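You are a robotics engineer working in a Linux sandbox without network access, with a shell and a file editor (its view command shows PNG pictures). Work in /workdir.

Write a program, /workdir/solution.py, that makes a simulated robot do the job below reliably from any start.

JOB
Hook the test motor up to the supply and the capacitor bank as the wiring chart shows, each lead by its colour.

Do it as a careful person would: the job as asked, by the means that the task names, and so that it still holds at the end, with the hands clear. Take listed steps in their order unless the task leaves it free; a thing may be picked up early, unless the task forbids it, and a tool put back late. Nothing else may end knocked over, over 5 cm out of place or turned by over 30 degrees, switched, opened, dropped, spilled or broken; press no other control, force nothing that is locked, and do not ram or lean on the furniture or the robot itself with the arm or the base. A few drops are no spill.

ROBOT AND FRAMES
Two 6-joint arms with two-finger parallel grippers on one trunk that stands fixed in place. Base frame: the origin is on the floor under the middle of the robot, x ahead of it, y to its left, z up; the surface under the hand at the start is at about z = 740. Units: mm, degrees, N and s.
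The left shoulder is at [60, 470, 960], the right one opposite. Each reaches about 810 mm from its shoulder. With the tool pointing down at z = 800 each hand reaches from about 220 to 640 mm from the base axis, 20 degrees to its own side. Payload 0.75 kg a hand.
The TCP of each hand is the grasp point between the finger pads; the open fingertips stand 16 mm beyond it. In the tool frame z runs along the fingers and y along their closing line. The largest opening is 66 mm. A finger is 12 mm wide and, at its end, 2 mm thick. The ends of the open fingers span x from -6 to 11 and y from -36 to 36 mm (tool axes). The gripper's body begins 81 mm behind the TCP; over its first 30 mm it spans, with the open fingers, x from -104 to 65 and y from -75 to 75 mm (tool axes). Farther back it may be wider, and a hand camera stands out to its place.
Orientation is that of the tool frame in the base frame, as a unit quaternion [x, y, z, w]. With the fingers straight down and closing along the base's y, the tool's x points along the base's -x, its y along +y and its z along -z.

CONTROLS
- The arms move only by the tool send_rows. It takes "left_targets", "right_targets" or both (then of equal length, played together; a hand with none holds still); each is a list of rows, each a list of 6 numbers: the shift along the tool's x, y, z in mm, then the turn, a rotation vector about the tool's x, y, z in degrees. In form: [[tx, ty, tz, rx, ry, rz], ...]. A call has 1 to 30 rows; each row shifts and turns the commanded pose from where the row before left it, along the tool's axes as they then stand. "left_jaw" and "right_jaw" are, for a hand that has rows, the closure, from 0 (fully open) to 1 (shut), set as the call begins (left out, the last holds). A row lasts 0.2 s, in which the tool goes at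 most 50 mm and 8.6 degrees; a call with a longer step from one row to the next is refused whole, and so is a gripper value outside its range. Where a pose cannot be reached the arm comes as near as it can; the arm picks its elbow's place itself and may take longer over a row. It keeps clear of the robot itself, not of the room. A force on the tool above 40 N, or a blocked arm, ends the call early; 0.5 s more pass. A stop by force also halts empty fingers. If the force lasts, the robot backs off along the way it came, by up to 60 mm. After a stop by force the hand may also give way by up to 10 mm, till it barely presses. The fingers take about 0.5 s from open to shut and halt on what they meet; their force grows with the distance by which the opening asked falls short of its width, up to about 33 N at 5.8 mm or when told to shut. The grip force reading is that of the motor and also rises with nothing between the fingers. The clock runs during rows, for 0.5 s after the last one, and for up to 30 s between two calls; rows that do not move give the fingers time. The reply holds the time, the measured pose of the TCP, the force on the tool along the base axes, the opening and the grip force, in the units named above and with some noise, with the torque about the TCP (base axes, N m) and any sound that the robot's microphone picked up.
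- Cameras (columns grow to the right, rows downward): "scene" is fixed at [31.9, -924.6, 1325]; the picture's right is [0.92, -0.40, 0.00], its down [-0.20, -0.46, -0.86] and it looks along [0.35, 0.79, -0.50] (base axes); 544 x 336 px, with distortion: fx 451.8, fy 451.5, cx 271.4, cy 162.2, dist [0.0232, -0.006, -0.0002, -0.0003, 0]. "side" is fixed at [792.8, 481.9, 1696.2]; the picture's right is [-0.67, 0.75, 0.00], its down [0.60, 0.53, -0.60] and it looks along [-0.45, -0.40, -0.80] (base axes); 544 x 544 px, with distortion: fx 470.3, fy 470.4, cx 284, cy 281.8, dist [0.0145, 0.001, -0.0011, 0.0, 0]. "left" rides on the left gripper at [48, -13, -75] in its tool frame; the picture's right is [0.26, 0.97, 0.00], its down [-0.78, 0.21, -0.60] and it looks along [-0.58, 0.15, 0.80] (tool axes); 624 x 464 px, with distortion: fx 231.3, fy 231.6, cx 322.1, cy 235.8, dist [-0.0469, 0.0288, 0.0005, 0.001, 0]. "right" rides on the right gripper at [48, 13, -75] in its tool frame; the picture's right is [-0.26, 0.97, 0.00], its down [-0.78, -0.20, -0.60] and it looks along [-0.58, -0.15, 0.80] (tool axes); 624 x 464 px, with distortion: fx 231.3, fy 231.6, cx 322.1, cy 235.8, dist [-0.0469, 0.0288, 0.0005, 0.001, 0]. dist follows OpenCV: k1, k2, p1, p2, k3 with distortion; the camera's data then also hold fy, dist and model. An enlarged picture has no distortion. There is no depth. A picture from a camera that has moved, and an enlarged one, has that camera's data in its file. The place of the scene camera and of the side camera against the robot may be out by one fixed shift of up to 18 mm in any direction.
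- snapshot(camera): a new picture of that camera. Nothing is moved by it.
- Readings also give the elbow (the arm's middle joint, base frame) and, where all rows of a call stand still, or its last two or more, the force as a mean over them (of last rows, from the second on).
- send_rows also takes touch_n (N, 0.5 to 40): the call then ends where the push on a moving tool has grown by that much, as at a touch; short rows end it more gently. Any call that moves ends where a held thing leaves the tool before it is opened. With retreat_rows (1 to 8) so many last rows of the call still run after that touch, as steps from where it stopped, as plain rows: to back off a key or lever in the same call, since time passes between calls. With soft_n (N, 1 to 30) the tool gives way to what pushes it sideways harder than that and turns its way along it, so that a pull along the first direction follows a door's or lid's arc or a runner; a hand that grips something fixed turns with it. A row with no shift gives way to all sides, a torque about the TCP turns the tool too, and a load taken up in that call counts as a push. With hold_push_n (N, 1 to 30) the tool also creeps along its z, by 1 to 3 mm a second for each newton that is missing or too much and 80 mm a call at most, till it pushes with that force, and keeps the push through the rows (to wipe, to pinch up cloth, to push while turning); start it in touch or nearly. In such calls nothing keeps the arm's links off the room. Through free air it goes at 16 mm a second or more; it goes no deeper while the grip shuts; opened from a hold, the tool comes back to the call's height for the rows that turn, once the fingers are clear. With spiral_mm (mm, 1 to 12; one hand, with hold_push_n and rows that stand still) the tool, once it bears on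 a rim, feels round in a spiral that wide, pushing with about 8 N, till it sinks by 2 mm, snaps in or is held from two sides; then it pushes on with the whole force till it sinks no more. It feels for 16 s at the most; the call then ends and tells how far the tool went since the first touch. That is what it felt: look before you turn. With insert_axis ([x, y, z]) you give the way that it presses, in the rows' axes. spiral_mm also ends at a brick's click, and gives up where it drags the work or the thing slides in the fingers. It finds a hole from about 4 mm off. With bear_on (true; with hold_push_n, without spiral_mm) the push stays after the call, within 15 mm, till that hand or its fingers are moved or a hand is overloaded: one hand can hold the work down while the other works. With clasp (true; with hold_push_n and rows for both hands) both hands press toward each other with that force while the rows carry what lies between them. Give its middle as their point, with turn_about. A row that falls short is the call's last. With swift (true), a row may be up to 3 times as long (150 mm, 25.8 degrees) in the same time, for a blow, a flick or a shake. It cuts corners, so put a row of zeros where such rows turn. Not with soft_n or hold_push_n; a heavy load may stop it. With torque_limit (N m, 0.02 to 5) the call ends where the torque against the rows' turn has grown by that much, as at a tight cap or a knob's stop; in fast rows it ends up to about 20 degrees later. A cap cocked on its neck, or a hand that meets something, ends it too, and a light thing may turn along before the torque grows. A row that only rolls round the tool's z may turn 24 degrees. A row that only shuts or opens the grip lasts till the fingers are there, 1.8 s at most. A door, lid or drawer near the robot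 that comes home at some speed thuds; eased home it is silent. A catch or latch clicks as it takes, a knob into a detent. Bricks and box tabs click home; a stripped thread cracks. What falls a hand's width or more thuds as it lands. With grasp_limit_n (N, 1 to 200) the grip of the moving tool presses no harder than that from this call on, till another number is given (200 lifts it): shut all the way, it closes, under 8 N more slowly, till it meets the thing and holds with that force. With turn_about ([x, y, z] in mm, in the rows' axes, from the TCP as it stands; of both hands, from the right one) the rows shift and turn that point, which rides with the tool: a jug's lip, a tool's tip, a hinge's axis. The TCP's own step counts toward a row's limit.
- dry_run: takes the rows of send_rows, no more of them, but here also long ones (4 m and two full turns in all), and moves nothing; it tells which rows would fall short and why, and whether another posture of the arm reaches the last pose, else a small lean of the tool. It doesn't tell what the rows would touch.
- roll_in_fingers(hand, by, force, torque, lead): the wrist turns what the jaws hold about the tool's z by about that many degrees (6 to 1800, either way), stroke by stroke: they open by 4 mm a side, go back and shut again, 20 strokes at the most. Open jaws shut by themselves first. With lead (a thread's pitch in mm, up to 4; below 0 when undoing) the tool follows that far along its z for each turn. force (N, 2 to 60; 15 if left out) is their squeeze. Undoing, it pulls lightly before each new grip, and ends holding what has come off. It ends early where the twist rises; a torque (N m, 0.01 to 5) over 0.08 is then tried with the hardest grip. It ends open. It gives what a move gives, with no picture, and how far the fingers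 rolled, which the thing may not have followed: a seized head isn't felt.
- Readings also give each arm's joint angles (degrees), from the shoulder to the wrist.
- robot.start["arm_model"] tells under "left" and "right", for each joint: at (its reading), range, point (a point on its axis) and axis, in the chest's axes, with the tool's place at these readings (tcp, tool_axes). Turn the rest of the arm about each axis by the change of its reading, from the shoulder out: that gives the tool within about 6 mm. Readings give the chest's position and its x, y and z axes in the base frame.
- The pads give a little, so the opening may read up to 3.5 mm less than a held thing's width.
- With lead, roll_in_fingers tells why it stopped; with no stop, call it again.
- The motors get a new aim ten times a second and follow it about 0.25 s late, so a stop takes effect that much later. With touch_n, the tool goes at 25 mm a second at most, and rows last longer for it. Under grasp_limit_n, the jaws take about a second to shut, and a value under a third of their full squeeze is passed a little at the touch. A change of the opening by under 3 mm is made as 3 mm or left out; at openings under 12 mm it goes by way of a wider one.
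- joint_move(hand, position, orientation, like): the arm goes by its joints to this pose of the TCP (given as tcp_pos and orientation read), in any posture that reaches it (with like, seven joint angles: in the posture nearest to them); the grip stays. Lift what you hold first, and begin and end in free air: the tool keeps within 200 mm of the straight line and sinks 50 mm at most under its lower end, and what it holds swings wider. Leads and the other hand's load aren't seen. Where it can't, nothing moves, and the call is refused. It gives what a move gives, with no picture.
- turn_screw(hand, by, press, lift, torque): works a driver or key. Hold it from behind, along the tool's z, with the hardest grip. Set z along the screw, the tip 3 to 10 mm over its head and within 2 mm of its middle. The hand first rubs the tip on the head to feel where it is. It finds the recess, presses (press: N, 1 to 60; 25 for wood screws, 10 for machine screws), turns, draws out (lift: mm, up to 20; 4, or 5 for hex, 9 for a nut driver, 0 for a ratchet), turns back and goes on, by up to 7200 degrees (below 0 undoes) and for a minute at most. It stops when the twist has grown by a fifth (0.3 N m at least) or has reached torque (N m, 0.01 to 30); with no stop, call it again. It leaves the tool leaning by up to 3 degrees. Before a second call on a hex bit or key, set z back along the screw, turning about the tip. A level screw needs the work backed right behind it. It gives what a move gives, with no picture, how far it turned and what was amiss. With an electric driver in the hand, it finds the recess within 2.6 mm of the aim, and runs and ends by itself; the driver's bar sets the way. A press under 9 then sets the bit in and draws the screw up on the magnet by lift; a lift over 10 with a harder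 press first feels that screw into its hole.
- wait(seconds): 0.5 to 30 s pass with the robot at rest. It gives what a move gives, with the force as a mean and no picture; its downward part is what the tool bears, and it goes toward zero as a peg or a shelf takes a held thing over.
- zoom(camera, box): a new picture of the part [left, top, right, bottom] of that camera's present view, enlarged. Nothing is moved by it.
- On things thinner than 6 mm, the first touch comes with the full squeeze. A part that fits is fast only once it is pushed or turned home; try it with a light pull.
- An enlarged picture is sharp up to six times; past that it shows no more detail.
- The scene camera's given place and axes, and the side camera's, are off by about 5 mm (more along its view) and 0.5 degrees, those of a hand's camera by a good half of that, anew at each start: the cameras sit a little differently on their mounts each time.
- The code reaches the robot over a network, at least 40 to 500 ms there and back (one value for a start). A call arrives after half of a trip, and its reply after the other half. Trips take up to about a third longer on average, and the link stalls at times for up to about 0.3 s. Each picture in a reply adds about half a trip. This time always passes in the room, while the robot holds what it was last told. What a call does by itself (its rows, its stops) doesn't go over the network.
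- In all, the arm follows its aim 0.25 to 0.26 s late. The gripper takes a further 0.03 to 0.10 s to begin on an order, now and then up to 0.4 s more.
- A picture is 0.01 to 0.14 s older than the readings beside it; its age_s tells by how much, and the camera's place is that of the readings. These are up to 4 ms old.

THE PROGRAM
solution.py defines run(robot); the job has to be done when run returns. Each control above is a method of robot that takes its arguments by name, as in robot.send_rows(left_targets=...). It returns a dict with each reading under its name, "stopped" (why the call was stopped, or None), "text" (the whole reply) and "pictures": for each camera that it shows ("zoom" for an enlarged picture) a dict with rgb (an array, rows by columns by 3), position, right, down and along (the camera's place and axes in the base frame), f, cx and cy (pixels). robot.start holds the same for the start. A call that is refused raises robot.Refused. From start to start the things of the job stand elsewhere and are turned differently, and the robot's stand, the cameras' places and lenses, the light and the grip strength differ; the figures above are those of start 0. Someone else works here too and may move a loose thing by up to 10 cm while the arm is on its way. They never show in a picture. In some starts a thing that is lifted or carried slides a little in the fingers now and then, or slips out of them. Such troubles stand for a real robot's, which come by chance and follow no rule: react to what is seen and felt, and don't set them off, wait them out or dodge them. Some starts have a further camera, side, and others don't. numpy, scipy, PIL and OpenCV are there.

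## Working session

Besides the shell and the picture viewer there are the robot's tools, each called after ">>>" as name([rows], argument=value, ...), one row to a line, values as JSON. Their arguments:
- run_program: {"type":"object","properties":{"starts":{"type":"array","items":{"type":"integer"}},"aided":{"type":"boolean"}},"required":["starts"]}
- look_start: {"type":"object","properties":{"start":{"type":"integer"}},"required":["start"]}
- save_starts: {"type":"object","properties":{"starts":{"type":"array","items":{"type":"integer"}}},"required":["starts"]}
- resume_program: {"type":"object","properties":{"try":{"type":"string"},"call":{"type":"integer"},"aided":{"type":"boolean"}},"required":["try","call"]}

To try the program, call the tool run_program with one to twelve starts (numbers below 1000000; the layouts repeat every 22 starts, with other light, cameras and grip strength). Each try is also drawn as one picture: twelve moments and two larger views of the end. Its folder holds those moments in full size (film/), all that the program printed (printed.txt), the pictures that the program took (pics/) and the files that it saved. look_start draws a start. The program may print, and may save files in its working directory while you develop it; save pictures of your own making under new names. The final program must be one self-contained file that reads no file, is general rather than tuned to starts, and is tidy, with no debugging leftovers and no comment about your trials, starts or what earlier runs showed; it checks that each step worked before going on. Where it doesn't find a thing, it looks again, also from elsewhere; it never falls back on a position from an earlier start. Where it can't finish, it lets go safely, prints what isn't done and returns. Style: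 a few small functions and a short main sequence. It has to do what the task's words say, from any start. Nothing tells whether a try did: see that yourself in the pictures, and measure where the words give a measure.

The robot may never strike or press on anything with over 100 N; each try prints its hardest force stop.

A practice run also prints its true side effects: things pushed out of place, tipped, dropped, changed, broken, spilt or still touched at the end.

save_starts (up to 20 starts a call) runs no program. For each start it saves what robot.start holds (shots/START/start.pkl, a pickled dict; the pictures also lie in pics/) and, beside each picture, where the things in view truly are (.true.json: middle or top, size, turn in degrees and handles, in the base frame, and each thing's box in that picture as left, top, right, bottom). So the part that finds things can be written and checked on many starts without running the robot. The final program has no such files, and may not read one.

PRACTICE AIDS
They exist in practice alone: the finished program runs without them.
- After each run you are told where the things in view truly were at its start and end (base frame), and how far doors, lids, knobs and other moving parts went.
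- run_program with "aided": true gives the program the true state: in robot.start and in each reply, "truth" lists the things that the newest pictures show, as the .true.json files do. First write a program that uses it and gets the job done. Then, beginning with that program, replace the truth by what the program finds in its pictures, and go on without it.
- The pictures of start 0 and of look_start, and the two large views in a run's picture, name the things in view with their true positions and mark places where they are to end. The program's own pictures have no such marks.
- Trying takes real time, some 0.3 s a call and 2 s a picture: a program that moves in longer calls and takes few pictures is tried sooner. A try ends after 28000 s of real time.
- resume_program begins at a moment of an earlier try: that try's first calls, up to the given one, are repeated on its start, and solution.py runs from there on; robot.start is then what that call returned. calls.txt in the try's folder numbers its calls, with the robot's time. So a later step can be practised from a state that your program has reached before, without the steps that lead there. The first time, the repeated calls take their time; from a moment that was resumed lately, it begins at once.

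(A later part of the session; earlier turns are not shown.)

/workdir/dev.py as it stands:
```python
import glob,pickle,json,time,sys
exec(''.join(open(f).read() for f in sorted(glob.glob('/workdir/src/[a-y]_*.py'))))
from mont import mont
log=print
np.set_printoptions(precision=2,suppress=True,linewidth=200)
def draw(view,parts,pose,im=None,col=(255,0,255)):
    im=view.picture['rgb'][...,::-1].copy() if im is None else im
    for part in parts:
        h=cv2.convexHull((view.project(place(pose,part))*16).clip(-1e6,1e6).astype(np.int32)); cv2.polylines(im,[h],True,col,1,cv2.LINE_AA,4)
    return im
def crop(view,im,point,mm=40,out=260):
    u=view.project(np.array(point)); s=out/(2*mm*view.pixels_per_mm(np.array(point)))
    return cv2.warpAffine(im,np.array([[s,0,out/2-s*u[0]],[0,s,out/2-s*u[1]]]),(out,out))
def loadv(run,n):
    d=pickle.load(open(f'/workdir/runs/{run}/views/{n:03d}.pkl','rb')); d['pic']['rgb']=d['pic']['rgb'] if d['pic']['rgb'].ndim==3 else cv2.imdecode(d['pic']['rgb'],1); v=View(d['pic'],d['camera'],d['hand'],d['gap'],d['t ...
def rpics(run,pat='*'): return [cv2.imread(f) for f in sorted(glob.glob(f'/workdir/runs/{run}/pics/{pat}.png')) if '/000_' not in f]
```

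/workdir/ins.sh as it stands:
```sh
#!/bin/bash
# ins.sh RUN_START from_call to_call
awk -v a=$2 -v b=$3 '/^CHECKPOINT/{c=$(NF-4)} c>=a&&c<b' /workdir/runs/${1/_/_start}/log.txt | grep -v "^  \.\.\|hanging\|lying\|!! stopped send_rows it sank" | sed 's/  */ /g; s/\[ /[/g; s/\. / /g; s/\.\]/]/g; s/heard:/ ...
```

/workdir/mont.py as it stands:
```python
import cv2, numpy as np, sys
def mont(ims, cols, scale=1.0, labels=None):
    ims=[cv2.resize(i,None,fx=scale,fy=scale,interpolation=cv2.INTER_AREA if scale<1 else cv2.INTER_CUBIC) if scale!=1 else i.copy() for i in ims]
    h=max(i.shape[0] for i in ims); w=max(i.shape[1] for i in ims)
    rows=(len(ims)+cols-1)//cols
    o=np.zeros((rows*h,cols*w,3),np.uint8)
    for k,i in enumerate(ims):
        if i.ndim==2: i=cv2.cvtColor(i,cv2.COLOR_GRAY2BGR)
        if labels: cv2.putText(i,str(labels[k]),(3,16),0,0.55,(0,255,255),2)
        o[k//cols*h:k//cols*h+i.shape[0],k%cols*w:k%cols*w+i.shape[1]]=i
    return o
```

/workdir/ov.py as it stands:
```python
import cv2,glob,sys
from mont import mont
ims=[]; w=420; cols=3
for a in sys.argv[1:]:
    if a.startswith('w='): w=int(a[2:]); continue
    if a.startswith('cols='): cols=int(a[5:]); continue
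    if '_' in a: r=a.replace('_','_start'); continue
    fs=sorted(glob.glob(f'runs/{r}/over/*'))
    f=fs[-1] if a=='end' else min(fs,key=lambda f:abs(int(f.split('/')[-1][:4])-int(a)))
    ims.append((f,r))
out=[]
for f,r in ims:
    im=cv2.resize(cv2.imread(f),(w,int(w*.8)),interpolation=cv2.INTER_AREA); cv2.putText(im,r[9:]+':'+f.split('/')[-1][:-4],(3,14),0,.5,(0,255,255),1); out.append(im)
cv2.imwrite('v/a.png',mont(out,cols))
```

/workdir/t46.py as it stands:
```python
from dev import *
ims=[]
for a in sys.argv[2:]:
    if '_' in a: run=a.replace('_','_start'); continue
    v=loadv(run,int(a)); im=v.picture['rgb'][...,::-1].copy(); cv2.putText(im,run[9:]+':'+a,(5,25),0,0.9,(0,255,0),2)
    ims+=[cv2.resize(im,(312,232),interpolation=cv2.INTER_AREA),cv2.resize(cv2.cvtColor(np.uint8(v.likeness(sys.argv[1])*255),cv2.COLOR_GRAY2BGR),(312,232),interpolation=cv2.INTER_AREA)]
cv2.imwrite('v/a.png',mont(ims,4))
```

```bash
cd /workdir && grep -n "lying yellow" runs/022_start25/log.txt | head -12 | cut -c1-220; python3 t46.py yellow 022_25 124 134 164 174 && cp v/a.png v/b.png; ./ins.sh 022_37 734 1226 | grep -v "press\|unload\|aim\|upstream" | head -90; grep "hanging" runs/022_start37/log.txt | awk '/\[179/{f=1} f' | head -40 | cut -c1-150
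```

```text
240:    lying yellow [116, 122] [ 512.7 -468.1  744.1] 25.17 tilt -3.62 score 1.17 [0.8 0.2 0.7] 0.76 0.0
241:    lying yellow [116, 122] [ 500.3 -432.8  744.4] 19.53 tilt -0.75 score 1.06 [0.8 0.1 0.6] 0.64 0.0
242:    lying yellow [116, 122] [ 475.8 -439.9  745.9] -176.72 tilt 13.41 score 0.83 [0.  0.  0.3] 0.53 0.0
243:    lying yellow [118, 123] [ 645.2 -249.5  821.5] -80.88 tilt 5.32 score 0.82 [0.1 0.1 0.2] 0.66 0.05
246:    lying yellow [124] [ 513.5 -469.   744.3] 25.5 tilt -3.54 score 0.7 [1.  0.5 0.8] 0.36 0.0
250:    lying yellow [126, 132] [ 500.1 -433.1  744. ] 19.78 tilt 1.42 score 1.04 [0.9 0.2 0.7] 0.63 0.0
251:    lying yellow [126, 132] [ 512.4 -468.8  744.5] 23.73 tilt 3.71 score 0.98 [0.7 0.2 0.6] 0.59 0.0
252:    lying yellow [126, 132] [ 475.2 -440.   744.6] -178.39 tilt 5.75 score 0.8 [0.  0.  0.3] 0.49 0.0
253:    lying yellow [128, 133] [ 485.2 -436.1  745.2] 22.62 tilt 10.36 score 0.88 [0.1 0.4 0.1] 0.5 0.0
256:    lying yellow [134] [ 513.2 -468.9  744.3] 25.38 tilt -2.45 score 0.7 [1.  0.3 0.8] 0.33 0.0
260:    lying yellow [136, 142] [ 500.3 -433.2  742.8] 19.5 tilt 1.03 score 1.02 [0.9 0.1 0.7] 0.62 0.0
261:    lying yellow [136, 142] [ 499.1 -477.3  743.6] -137.34 tilt 6.71 score 0.85 [0.2 0.  0.3] 0.6 0.0
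CHECKPOINT green call 734 clock 1380.4 view 179
 catch [-0.6 -0.2 -0.2 -0.1 -0 -0.2] [53.5 38.4 70 65.2 40 -71.8]
 gap 10.0
CHECKPOINT green call 764 clock 1442.7 view 183
 setback the lead cannot be raised
CHECKPOINT green call 768 clock 1446.5 view 183
 setback the lead cannot be raised
CHECKPOINT green call 772 clock 1450.4 view 183
 catch [-0.1 -0.9 -0.2 0.1 0.1 0 ] [51.4 30.7 84.2 79.7 37.5 -88.6]
 gap 11.7
 hang 413.1 [12.1 43.8 47.8]
 held 187 [-0.1 -0.6 -4.2 2.6 2.2 -1.5] 0.58 11.7
CHECKPOINT green call 795 clock 1491.0 view 188
 catch [-0.6 0.5 0.7 0.1 -0 0.2] [53.1 27.2 95.6 70.8 31.1 -116.4]
 gap 11.9
 hang 432.38 [-11 4.7 -15.7]
 held 192 [4.4 1 2.3 -1.5 1 0.3] 1.46 11.9
 held 193 [2.2 -0.5 -5.4 0.1 75.4 -0.5] 0.78 11.7
CHECKPOINT green call 825 clock 1555.4 view 194
CHECKPOINT green call 843 clock 1593.7 view 196
CHECKPOINT green call 855 clock 1611.0 view 198
 inspect 200 {'115 V': np.float64(1.0), '230 V': np.float64(0.5), 'N': np.float64(0.6), 'AUX': np.float64(1.0), 'TEMP': np.float64
 inspect 201 {'115 V': np.float64(0.0), '230 V': np.float64(0.0), 'N': np.float64(0.0), 'AUX': np.float64(0.0), 'TEMP': np.float64
CHECKPOINT green call 881 clock 1673.4 view 202
 plugs [(array([-142., 189., -41]), -32, -6, np.float32(0.01)), (array([-196., 124., -41]), -38, 1, np.float32(0.11))]
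 plan -22.94 left (0, 0, 0) [48.9 26.8 117.3 2.3 33.6 -163.1]
 hover 209 [-1.4 1 -0.5 -0.4 0.2 13.7]
 hover 210 [-1.2 0.8 -0.3 -0.6 -1.1 14.2]
 down [0.3 0.7 1.1 -0.2 0.2 0.3] -1.07 [-1.1 1.7 14.2]
 gap 11.9
CHECKPOINT green call 906 clock 1713.4 view 211
 setback the lead cannot be raised
CHECKPOINT green call 911 clock 1719.0 view 211
 catch [0.1 0.5 0 0 -0.1 0.1] [47.9 19.5 94.7 64.1 50.1 -97.5]
 gap 11.9
 hang 411.38 [-29 -43.3 22.5]
 held 215 [-4.5 -0.4 0.8 0.7 0.6 0.9] 0.46 11.9
CHECKPOINT green call 941 clock 1777.1 view 216
 catch [2.1 -0.3 1.3 0.3 0.3 -0.2] [50.1 28.2 83 61 45.6 -73.4]
 gap 11.9
 hang 411.47 [0.1 5 3.8]
 held 220 [1 0.9 -2.7 -1.4 7.2 -0.1] 1.3 11.9
 held 221 [-3.8 -0.1 4.4 2 -0.9 3.2] 0.37 11.8
CHECKPOINT green call 972 clock 1840.7 view 222
 carry PE [44.1 -6.6 118.3 -44.5 45.2 72.2] [67.5 49.6 76.9 -65.2 54 110.8] 0 -4.66
 held 222 [-0.6 0.5 -4.9 2.5 -2.3 -0.8] 0.56 11.8
 held 224 [-4.4 -0.6 1.4 0 -7.4 0.5] 0.56 11.8
 setback the plug does not sit well between the fingers
CHECKPOINT green call 985 clock 1856.2 view 226
 catch [0.9 0.2 0.4 -0.2 0 0 ] [49.1 36.2 86.4 84.5 50.8 -114.6]
 gap 10.4
CHECKPOINT green call 1014 clock 1912.4 view 230
 catch [0.7 -0.3 0.1 -0 -0.1 0.1] [54.9 22.3 104.1 103.2 24.6 -108.8]
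 gap 11.7
 hang 416.87 [-14.1 30.8 -3.1]
 held 234 [5 -0.5 -5 2.4 -40.7 0.1] 0.58 11.7
 held 235 [-0.1 1 -1.2 -0.9 6.2 -0.2] 1.19 11.8
CHECKPOINT green call 1038 clock 1955.6 view 236
 carry PE [55 22.3 103.9 103.2 24.5 -108.9] [67.5 49.6 76.9 -65.2 54 110.8] 0 -4.66
 held 236 [0.8 0.9 4.5 -1.4 -4.3 -0 ] 0.57 11.7
 held 238 [-4.9 0.3 2 0.3 -3.6 -0 ] 0.6 11.7
 setback the plug does not sit well between the fingers
CHECKPOINT green call 1051 clock 1973.7 view 240
 catch [0.4 -0.5 -0 0 0.2 -0.1] [54.4 34.8 86.9 87.1 34.4 -88.5]
 gap 11.7
 hang 416.89 [-12 24.6 1.7]
 held 244 [-2 -0.6 -2.7 0.4 0.6 0.5] 0.4 11.7
 held 245 [-0.4 1 -1.3 -1.3 5.5 0.2] 1.27 11.8
CHECKPOINT green call 1081 clock 2037.8 view 246
 carry PE [54.4 34.9 86.9 87.7 34.3 -89.2] [67.5 49.6 76.9 -65.2 54 110.8] 0 -4.66
 held 246 [1.9 0.9 5.3 0.8 -2.1 0.3] 0.58 11.7
 held 248 [-0.2 0.8 -0.2 1.2 -3.4 -0 ] 0.6 11.7
 setback the plug does not sit well between the fingers
CHECKPOINT green call 1096 clock 2056.8 view 250
 catch [2.3 -0.9 0.7 0.3 0.1 0.2] [42.2 34.5 92.1 81.7 61.9 -108 ]
 gap 15.9
CHECKPOINT green call 1125 clock 2114.1 view 254
 catch [-0.4 -0.2 -0.4 0.2 0 0.4] [56 24.9 90.3 54.9 28.7 -46 ]
 gap 11.9
 hang 425.94 [-12 10.7 -6.6]
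 held 258 [-0.3 -0.6 -2.3 2 10.5 -2.3] 1.08 11.9
 held 259 [-0.6 1 -1.4 -1.2 6.2 -0.3] 1.23 11.8
CHECKPOINT green call 1148 clock 2155.2 view 260
 carry PE [56.1 25 90.2 55.4 28.6 -46.6] [69.8 53.2 77.2 -77.7 60 125.3] 0 -5.24
 held 260 [2.5 -0 -1.3 0.8 28.3 0.3] 0.92 11.8
 setback the plug does not sit well between the fingers
CHECKPOINT green call 1157 clock 2168.8 view 261
 catch [-0.8 0.8 -0.1 0.1 -0.1 -0.1] [55.6 27.5 91.5 61.8 27 -54.5]
 gap 11.8
 hang 426.78 [-8.5 20.6 2.8]
    hanging [179, 180] [340.3 131.  956.1] [-51.  -14.2 -26.3 -11.6 -12.5   1.7] score 1.09 [0.6 0.3 0.6]
    hanging [179, 180, 181] [340.7 132.6 954.8] [ -1.6  -0.5   1.3  -9.1 -13.3  -1. ] score 1.24 [0.5 0.5 0.5]
    hanging [180, 181, 182] [339.7 129.4 956.4] [  3.2   1.   -1.5 -12.7 -11.1   3.4] score 1.32 [0.6 0.4 0.5]
 setback the fingers did not close on the hanging plug
    hanging [183, 184] [337.6  94.2 967.9] [-44.2 -11.6 -33.  -12.5  -2.1   5.5] score 1.05 [0.6 0.3 0.1]
    hanging [183, 184, 185] [337.1  93.6 966. ] [  0.6   0.5   1.8 -10.6  -7.3   4.7] score 1.18 [0.5 0.4 0.2]
    hanging [184, 185, 186] [337.   93.1 966.4] [  0.5   0.1  -0.4 -11.2 -15.5   5.1] score 1.27 [0.6 0.3 0.4]
    hanging [188, 189] [313.6 -42.6 904.8] [  7.4 -12.4  30.  -31.9   4.7  32.4] score 1.19 [0.7 0.6 0.7]
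    hanging [188, 189, 190] [314.2 -43.4 904.5] [ -0.7   0.6   0.3 -34.2   3.7  24.9] score 1.12 [0.7 0.4 0.7]
    hanging [189, 190, 191] [314.5 -44.  903.9] [ -0.6   0.4   0.6 -34.7   3.4  26.6] score 1.07 [0.9 0.6 0.6]
    hanging [194, 195] [301.7  14.1 957.7] [ 35.9  24.3 -22.8  -8.9   3.4  -9. ] score 0.73 [0.  0.6 0.4]
 setback the hanging plug is not in sight
    hanging [196, 197] [289.  -22.2 963.8] [42.2 37.  -9.  -6.5  5.2 -1.1] score 0.87 [0.1 0.  0.4]
 setback the hanging plug is not in sight
    hanging [198, 199] [291.1  33.6 935.9] [ 46.4  34.9  -6.1   3.2 -12.4 -31.1] score 0.82 [0.2 0.2 0.4]
 setback the hanging plug is not in sight
    hanging [211, 212] [296.4  12.  974.2] [48.  29.6 -4.4  1.5 -2.2 -5. ] score 1.0 [0.2 0.  0.4]
    hanging [211, 212, 213] [296.9  15.5 976.1] [ -3.5  -0.5  -1.9   1.8 -10.3   0.1] score 1.02 [0.2 0.1 0.3]
    hanging [212, 213, 214] [297.8  17.3 977.7] [ -1.8  -0.9  -1.6   7.7  -6.9 -57.6] score 1.11 [0.2 0.  0.3]
    hanging [216, 217] [326.4 -54.5 961.2] [ 5.5  0.4  8.6 16.3  2.   6.4] score 1.39 [0.8 0.6 0.8]
    hanging [216, 217, 218] [327.1 -55.7 959.7] [ -1.2   0.7   1.5  13.6   4.2 -42. ] score 1.35 [0.7 0.6 0.7]
    hanging [217, 218, 219] [326.9 -55.2 960.3] [ 0.5 -0.2 -0.6 14.1 -2.5  8.6] score 1.34 [0.7 0.5 0.5]
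    hanging [226, 227] [308.5  76.4 916.4] [-26.4  17.5  18.5 -18.3  -1.3  14.5] score 1.09 [0.5 0.4 0.3]
    hanging [226, 227, 228] [309.9  76.7 916.5] [ -0.3  -1.3  -0.1 -11.3  -2.5  17.1] score 1.11 [0.5 0.3 0.2]
    hanging [227, 228, 229] [309.7  77.3 916.9] [ -0.6   0.2  -0.4  -0.9 -17.3 -74.4] score 1.26 [0.5 0.4 0.3]
 setback the fingers did not close on the hanging plug
    hanging [230, 231] [309.9  51.7 935.6] [-31.7  16.1  19.2 -17.5  -0.9  13.3] score 1.08 [0.5 0.3 0.3]
    hanging [230, 231, 232] [311.3  52.1 935.7] [ -0.4  -1.3  -0.1 -10.2  -6.1  12.2] score 1.14 [0.5 0.3 0.1]
    hanging [231, 232, 233] [311.4  50.9 937.3] [  1.3  -0.2  -1.6  -9.6 -13.9  15.6] score 1.28 [0.5 0.4 0.4]
    hanging [240, 241] [312.3 106.9 913.2] [-26.9  13.7  16.7 -27.7   5.3   9.7] score 1.09 [0.5 0.4 0.6]
    hanging [240, 241, 242] [313.1 105.3 914.5] [  1.6  -0.8  -1.4 -19.6  -9.   12.7] score 1.12 [0.5 0.3 0.5]
    hanging [241, 242, 243] [313.3 104.3 916.1] [  1.   -0.3  -1.6 -18.8 -13.5   9.4] score 1.21 [0.5 0.4 0.5]
    hanging [250, 251] [314.6  17.8 912. ] [-17.8  11.4  22.8 -18.5 -15.4 -57.3] score 1.27 [0.7 0.5 0.4]
    hanging [250, 251, 252] [314.7  16.8 912.6] [  1.   -0.1  -0.6 -18.  -15.  -55.1] score 1.28 [0.7 0.6 0.6]
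    hanging [251, 252, 253] [315.4  19.1 912. ] [ -2.3  -0.7   0.6 -16.9 -15.9 -52.7] score 1.27 [0.6 0.5 0.5]
 setback the fingers did not close on the hanging plug
    hanging [254, 255] [313.5  72.4 944.6] [-12.4  12.5  25.3 -25.    0.1  10.1] score 1.29 [0.6 0.4 0.8]
    hanging [254, 255, 256] [313.4  68.8 947.1] [  3.5   0.1  -2.5 -20.2 -13.2 -52.9] score 1.29 [0.7 0.5 0.5]
    hanging [255, 256, 257] [314.   70.  947.3] [ -1.2  -0.6  -0.2 -23.    0.5  37.8] score 1.27 [0.7 0.5 0.5]
    hanging [261, 262] [317.9  65.8 924.1] [-15.8   8.1  10.7 -18.7 -16.  -56.1] score 1.22 [0.9 0.7 0.5]
```

View /workdir/v/b.png

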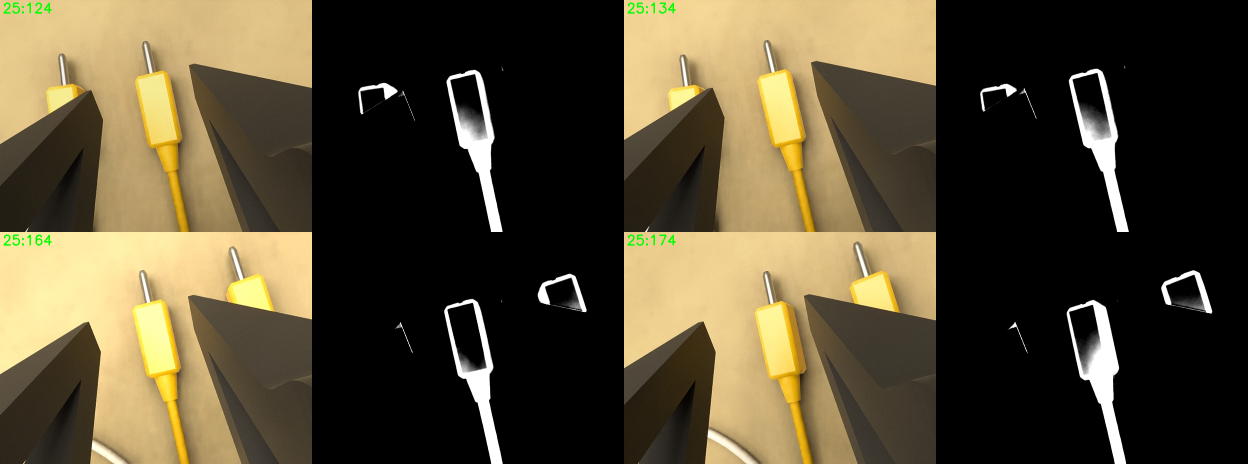

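```bash
cd /workdir && python3 t46.py green 022_37 187 192 215 221 222 236 194 211 && cp v/a.png v/b.png; python3 ov.py 022_37 740 760 790 840 925 1010 w=440 cols=3
```

```text
(no output)
```

View /workdir/v/b.png

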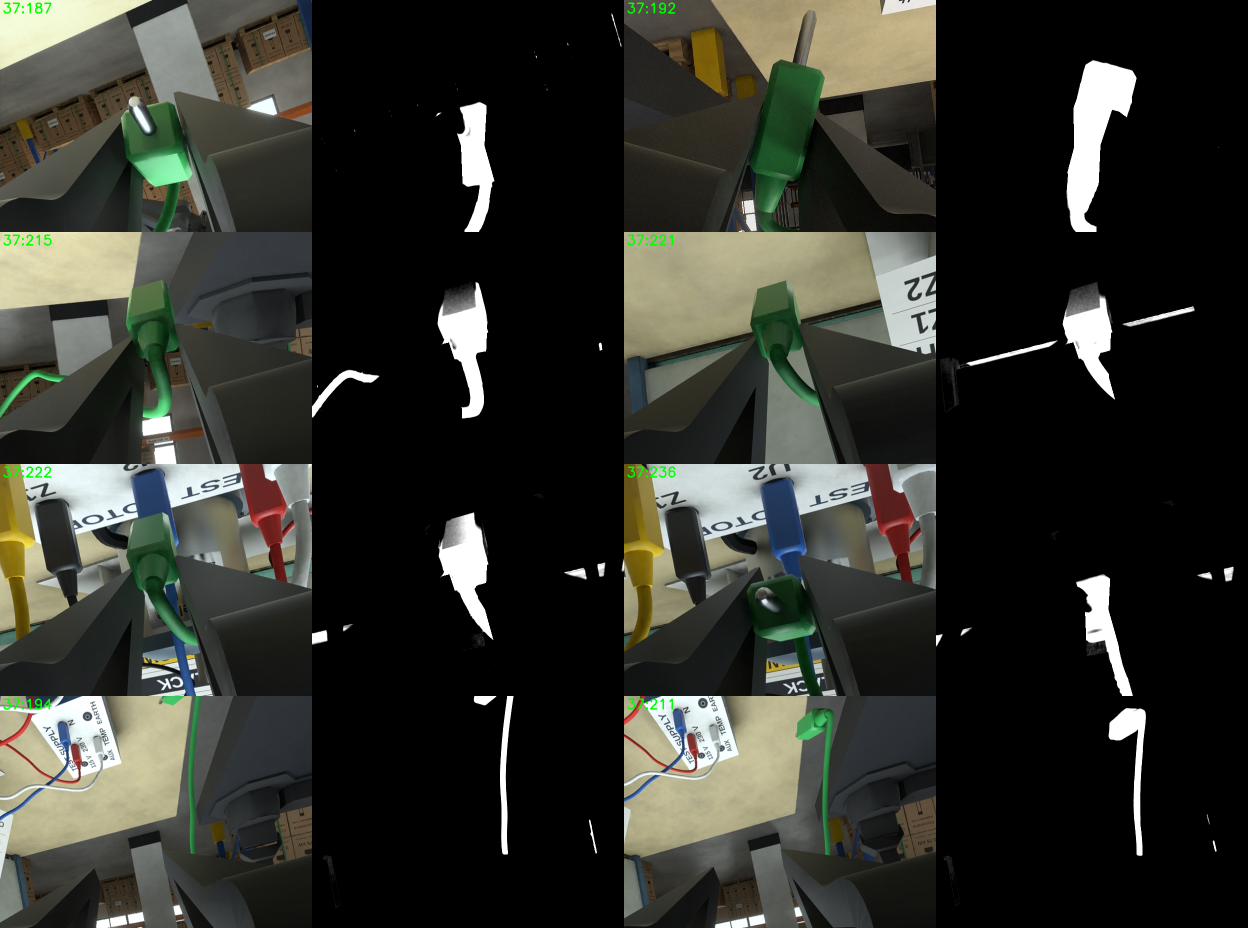

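View /workdir/v/a.png

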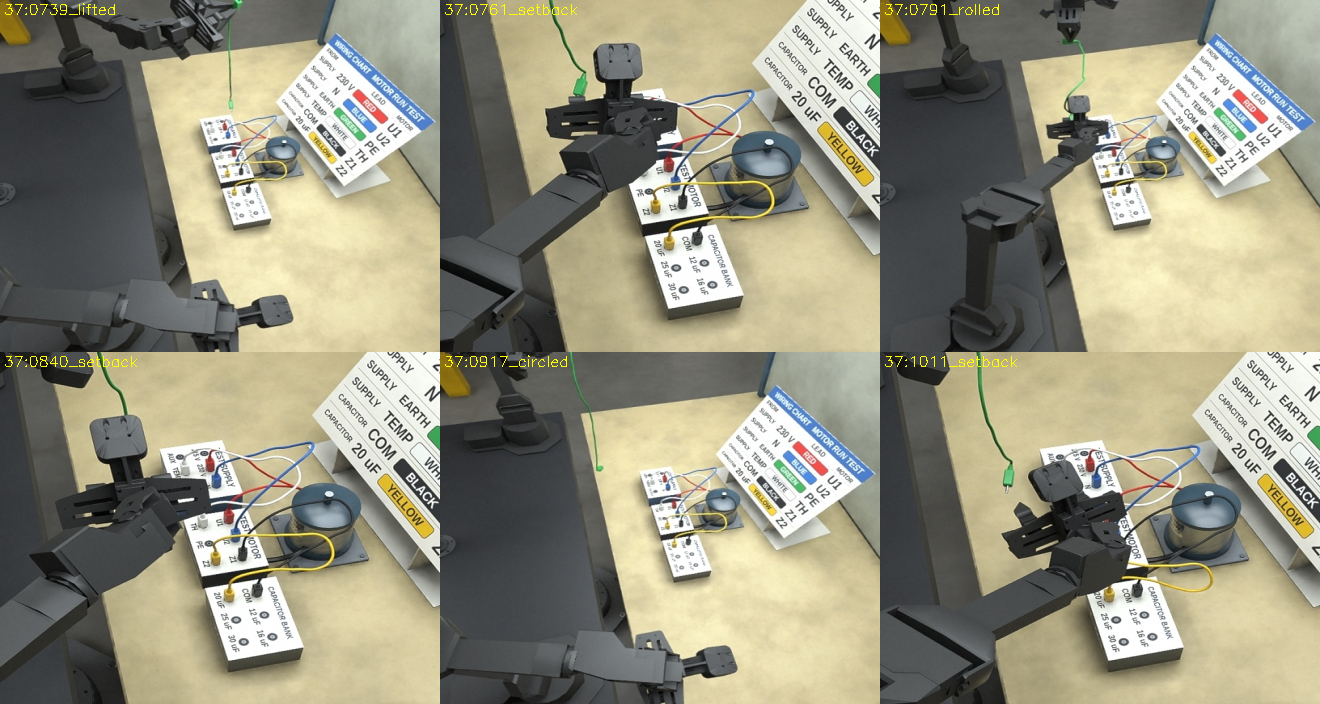

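```bash
cd /workdir && cat > t55.py <<'E'
from dev import *
ims=[]
for n in sys.argv[2:]:
    v=loadv(sys.argv[1],int(n)); im=v.picture['rgb'][...,::-1].copy(); cv2.putText(im,n,(5,25),0,0.9,(0,255,0),2); ims.append(cv2.resize(im,(416,310),interpolation=cv2.INTER_AREA))
cv2.imwrite('v/a.png',mont(ims,3))
E
python3 t55.py 022_start37 179 181 185 189 190 197 212 213 214; cat > t56.py <<'E'
from dev import *
for n in list(range(158,262)):
    d=pickle.load(open(f'runs/022_start37/views/{n:03d}.pkl','rb'))
    if d['caller'] in('catch','measure_held') or n<160:
        T=[t for t in d['truth'] if 'green' in t['name']]
        print(n,d['caller'],d['arm'],[{k:t[k] for k in t if k not in('name','box')} for t in T]) if n in(158,179,187,188,194,211,216) else None
E
python3 t56.py
```

```text
158 loose_view left [{'centre': [539.0, 299.0, 743.0], 'corners': [[500.0, 182.0, 746.0], [588.0, 232.0, 747.0], [544.0, 383.0, 742.0], [511.0, 383.0, 742.0]], 'top_z': 747.0}, {'centre': [615.0, 243.0, 746.0], 'size': [13.0, 13.0, 42.0], 'yaw': -69.0, 'tilt': 90, 'foot_top_z': [740.0, 753.0]}, {'centre': [530.0, 167.0, 746.0], 'size': [13.0, 13.0, 42.0], 'yaw': -116.0, 'tilt': 90, 'foot_top_z': [740.0, 753.0]}]
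179 catch right [{'centre': [336.0, 103.0, 1168.0], 'corners': [[323.0, 77.0, 1355.0], [357.0, 137.0, 973.0], [357.0, 137.0, 973.0], [323.0, 77.0, 1355.0]], 'top_z': 1360.0}, {'centre': [343.0, 111.0, 957.0], 'size': [13.0, 13.0, 42.0], 'yaw': 61.0, 'tilt': 60, 'foot_top_z': [941.0, 973.0]}, {'centre': [324.0, 77.0, 1389.0], 'size': [13.0, 13.0, 42.0], 'yaw': -89.0, 'tilt': 178, 'foot_top_z': [1368.0, 1410.0]}]
187 measure_held right [{'centre': [458.0, 137.0, 1007.0], 'corners': [[489.0, 69.0, 998.0], [519.0, 121.0, 1007.0], [456.0, 290.0, 1020.0], [347.0, 102.0, 980.0]], 'top_z': 1025.0}, {'centre': [344.0, 76.0, 968.0], 'size': [13.0, 13.0, 42.0], 'yaw': 103.0, 'tilt': 65, 'foot_top_z': [952.0, 983.0]}, {'centre': [435.0, 290.0, 1000.0], 'size': [13.0, 13.0, 42.0], 'yaw': 89.0, 'tilt': 46, 'foot_top_z': [981.0, 1020.0]}]
188 catch left [{'centre': [310.0, -51.0, 1123.0], 'corners': [[333.0, -54.0, 1322.0], [333.0, -54.0, 1322.0], [290.0, -50.0, 1149.0], [290.0, -50.0, 1149.0]], 'top_z': 1323.0}, {'centre': [300.0, -55.0, 1331.0], 'size': [13.0, 13.0, 42.0], 'yaw': 0.0, 'tilt': 105, 'foot_top_z': [1319.0, 1343.0]}, {'centre': [324.0, -47.0, 900.0], 'size': [13.0, 13.0, 42.0], 'yaw': 146.0, 'tilt': 36, 'foot_top_z': [878.0, 922.0]}]
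194 catch right [{'centre': [316.0, 14.0, 1129.0], 'corners': [[298.0, -20.0, 934.0], [323.0, 40.0, 1317.0], [322.0, 40.0, 1322.0], [298.0, -20.0, 934.0]], 'top_z': 1322.0}, {'centre': [314.0, 5.0, 919.0], 'size': [13.0, 13.0, 42.0], 'yaw': -124.0, 'tilt': 64, 'foot_top_z': [904.0, 935.0]}, {'centre': [317.0, 40.0, 1350.0], 'size': [13.0, 13.0, 42.0], 'yaw': 89.0, 'tilt': 170, 'foot_top_z': [1328.0, 1372.0]}]
211 catch right [{'centre': [311.0, 31.0, 1174.0], 'corners': [[297.0, -2.0, 979.0], [319.0, 49.0, 1169.0], [315.0, 56.0, 1363.0], [297.0, -2.0, 979.0]], 'top_z': 1367.0}, {'centre': [307.0, 26.0, 963.0], 'size': [13.0, 13.0, 42.0], 'yaw': -114.0, 'tilt': 60, 'foot_top_z': [946.0, 979.0]}, {'centre': [312.0, 55.0, 1396.0], 'size': [13.0, 13.0, 42.0], 'yaw': 89.0, 'tilt': 175, 'foot_top_z': [1375.0, 1418.0]}]
216 catch left [{'centre': [335.0, -62.0, 1177.0], 'corners': [[299.0, -66.0, 1368.0], [359.0, -60.0, 1203.0], [359.0, -59.0, 1183.0], [299.0, -66.0, 1368.0]], 'top_z': 1371.0}, {'centre': [326.0, -65.0, 1389.0], 'size': [13.0, 13.0, 42.0], 'yaw': 180.0, 'tilt': 127, 'foot_top_z': [1371.0, 1407.0]}, {'centre': [331.0, -59.0, 954.0], 'size': [13.0, 13.0, 42.0], 'yaw': -19.0, 'tilt': 19, 'foot_top_z': [932.0, 977.0]}]
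```

View /workdir/v/a.png

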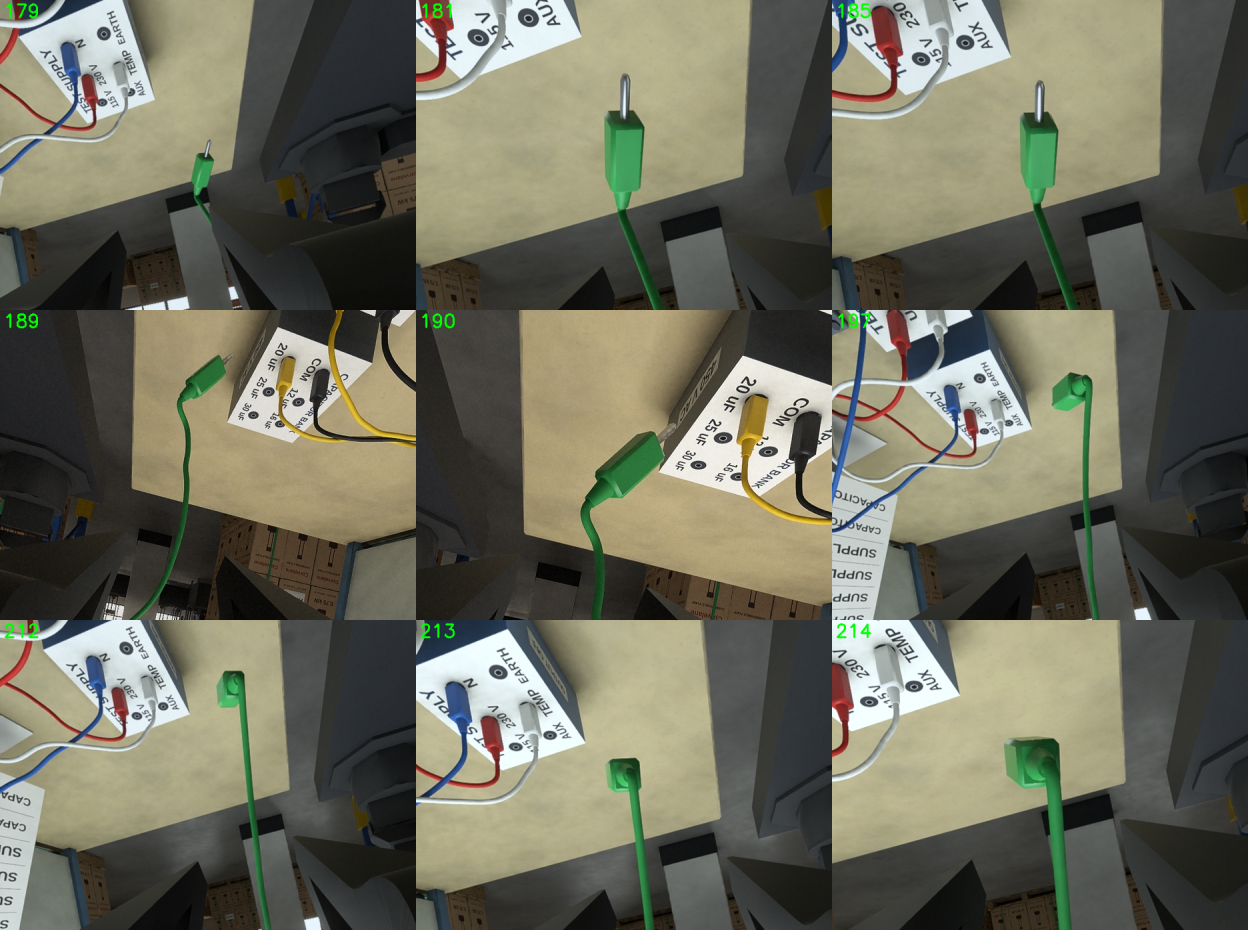

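```bash
cd /workdir && python3 t55.py 022_start37 158 161 162 168 169 170; cat > t57.py <<'E'
from dev import *
for run in sorted(glob.glob('runs/022_*')):
    out=[]
    for f in sorted(glob.glob(run+'/views/*.pkl')):
        d=pickle.load(open(f,'rb'))
        if d['caller']=='catch' and d['loc'].get('width')==230 and d['loc']['ahead']<0:
            c=d['loc']['colour']; T=[t for t in d['truth'] if c in t['name'] and 'tilt' in t]
            if len(T)==2:
                lo,hi=sorted(T,key=lambda t:t['centre'][2]); out.append('%s%s:%d/%d'%(c[:3],f[-7:-4],lo['tilt'],hi['tilt']))
    print(run,*out)
E
python3 t57.py; grep -h "hanging \[[0-9]*, [0-9]*, " runs/021_*/log.txt | sed 's/.*\] \[\(.*\)\] score.*/\1/' | awk '{printf "%d ", sqrt($4*$4+$5*$5)} END{print ""}'
```

```text
runs/022_start25 bla030:33/179 bla036:8/179 bla040:8/178 bla044:8/179 bla048:8/178 blu080:2/180 red102:2/178 gre197:15/180 gre202:19/177 whi232:43/180 whi237:23/179 whi241:23/179 whi246:13/179 whi273:17/178 gre290:12/179 gre302:4/178 gre319:2/179
runs/022_start31 red027:2/177 blu050:2/176 bla080:2/178 whi120:18/180 whi124:18/180 whi129:20/170 whi144:17/161 whi167:2/174 gre194:11/178 gre200:13/179 gre206:13/177
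runs/022_start37 red028:3/179 bla055:2/178 blu080:2/179 whi100:38/179 whi105:23/176 whi110:3/179 gre180:60/178 gre184:65/178 gre189:36/105 gre195:64/170 gre197:65/169 gre199:63/169 gre212:60/175 gre217:19/127 gre227:76/178 gre231:75/177 gre241:71/178 gre251:37/178 gre255:38/177 gre262:27/177 gre298:16/170 gre303:23/178 gre325:24/179
runs/022_start48 red040:2/179 bla066:2/177 bla068:2/177 bla070:2/178 bla072:2/177 bla074:2/177 bla076:2/178 bla078:2/177 bla080:2/178 blu089:2/177 gre143:35/177 gre148:20/178 gre153:23/176 gre175:12/176 gre195:13/178 whi263:2/178 bla291:2/179 bla293:2/180 bla295:2/179 bla297:2/180 bla299:2/179 bla301:2/180 bla303:2/179 bla305:2/180 bla321:3/179 bla323:1/179 bla325:3/179 bla327:1/179 bla329:3/177 bla331:3/178 bla333:1/177 bla335:3/177
2 3 1 12 12 9 14 11 10 16 25 28 2 2 1 2 8 12 1 3 2 3 3 8 13 7 2 2 4 3 4 12 7 3 1 5 
```

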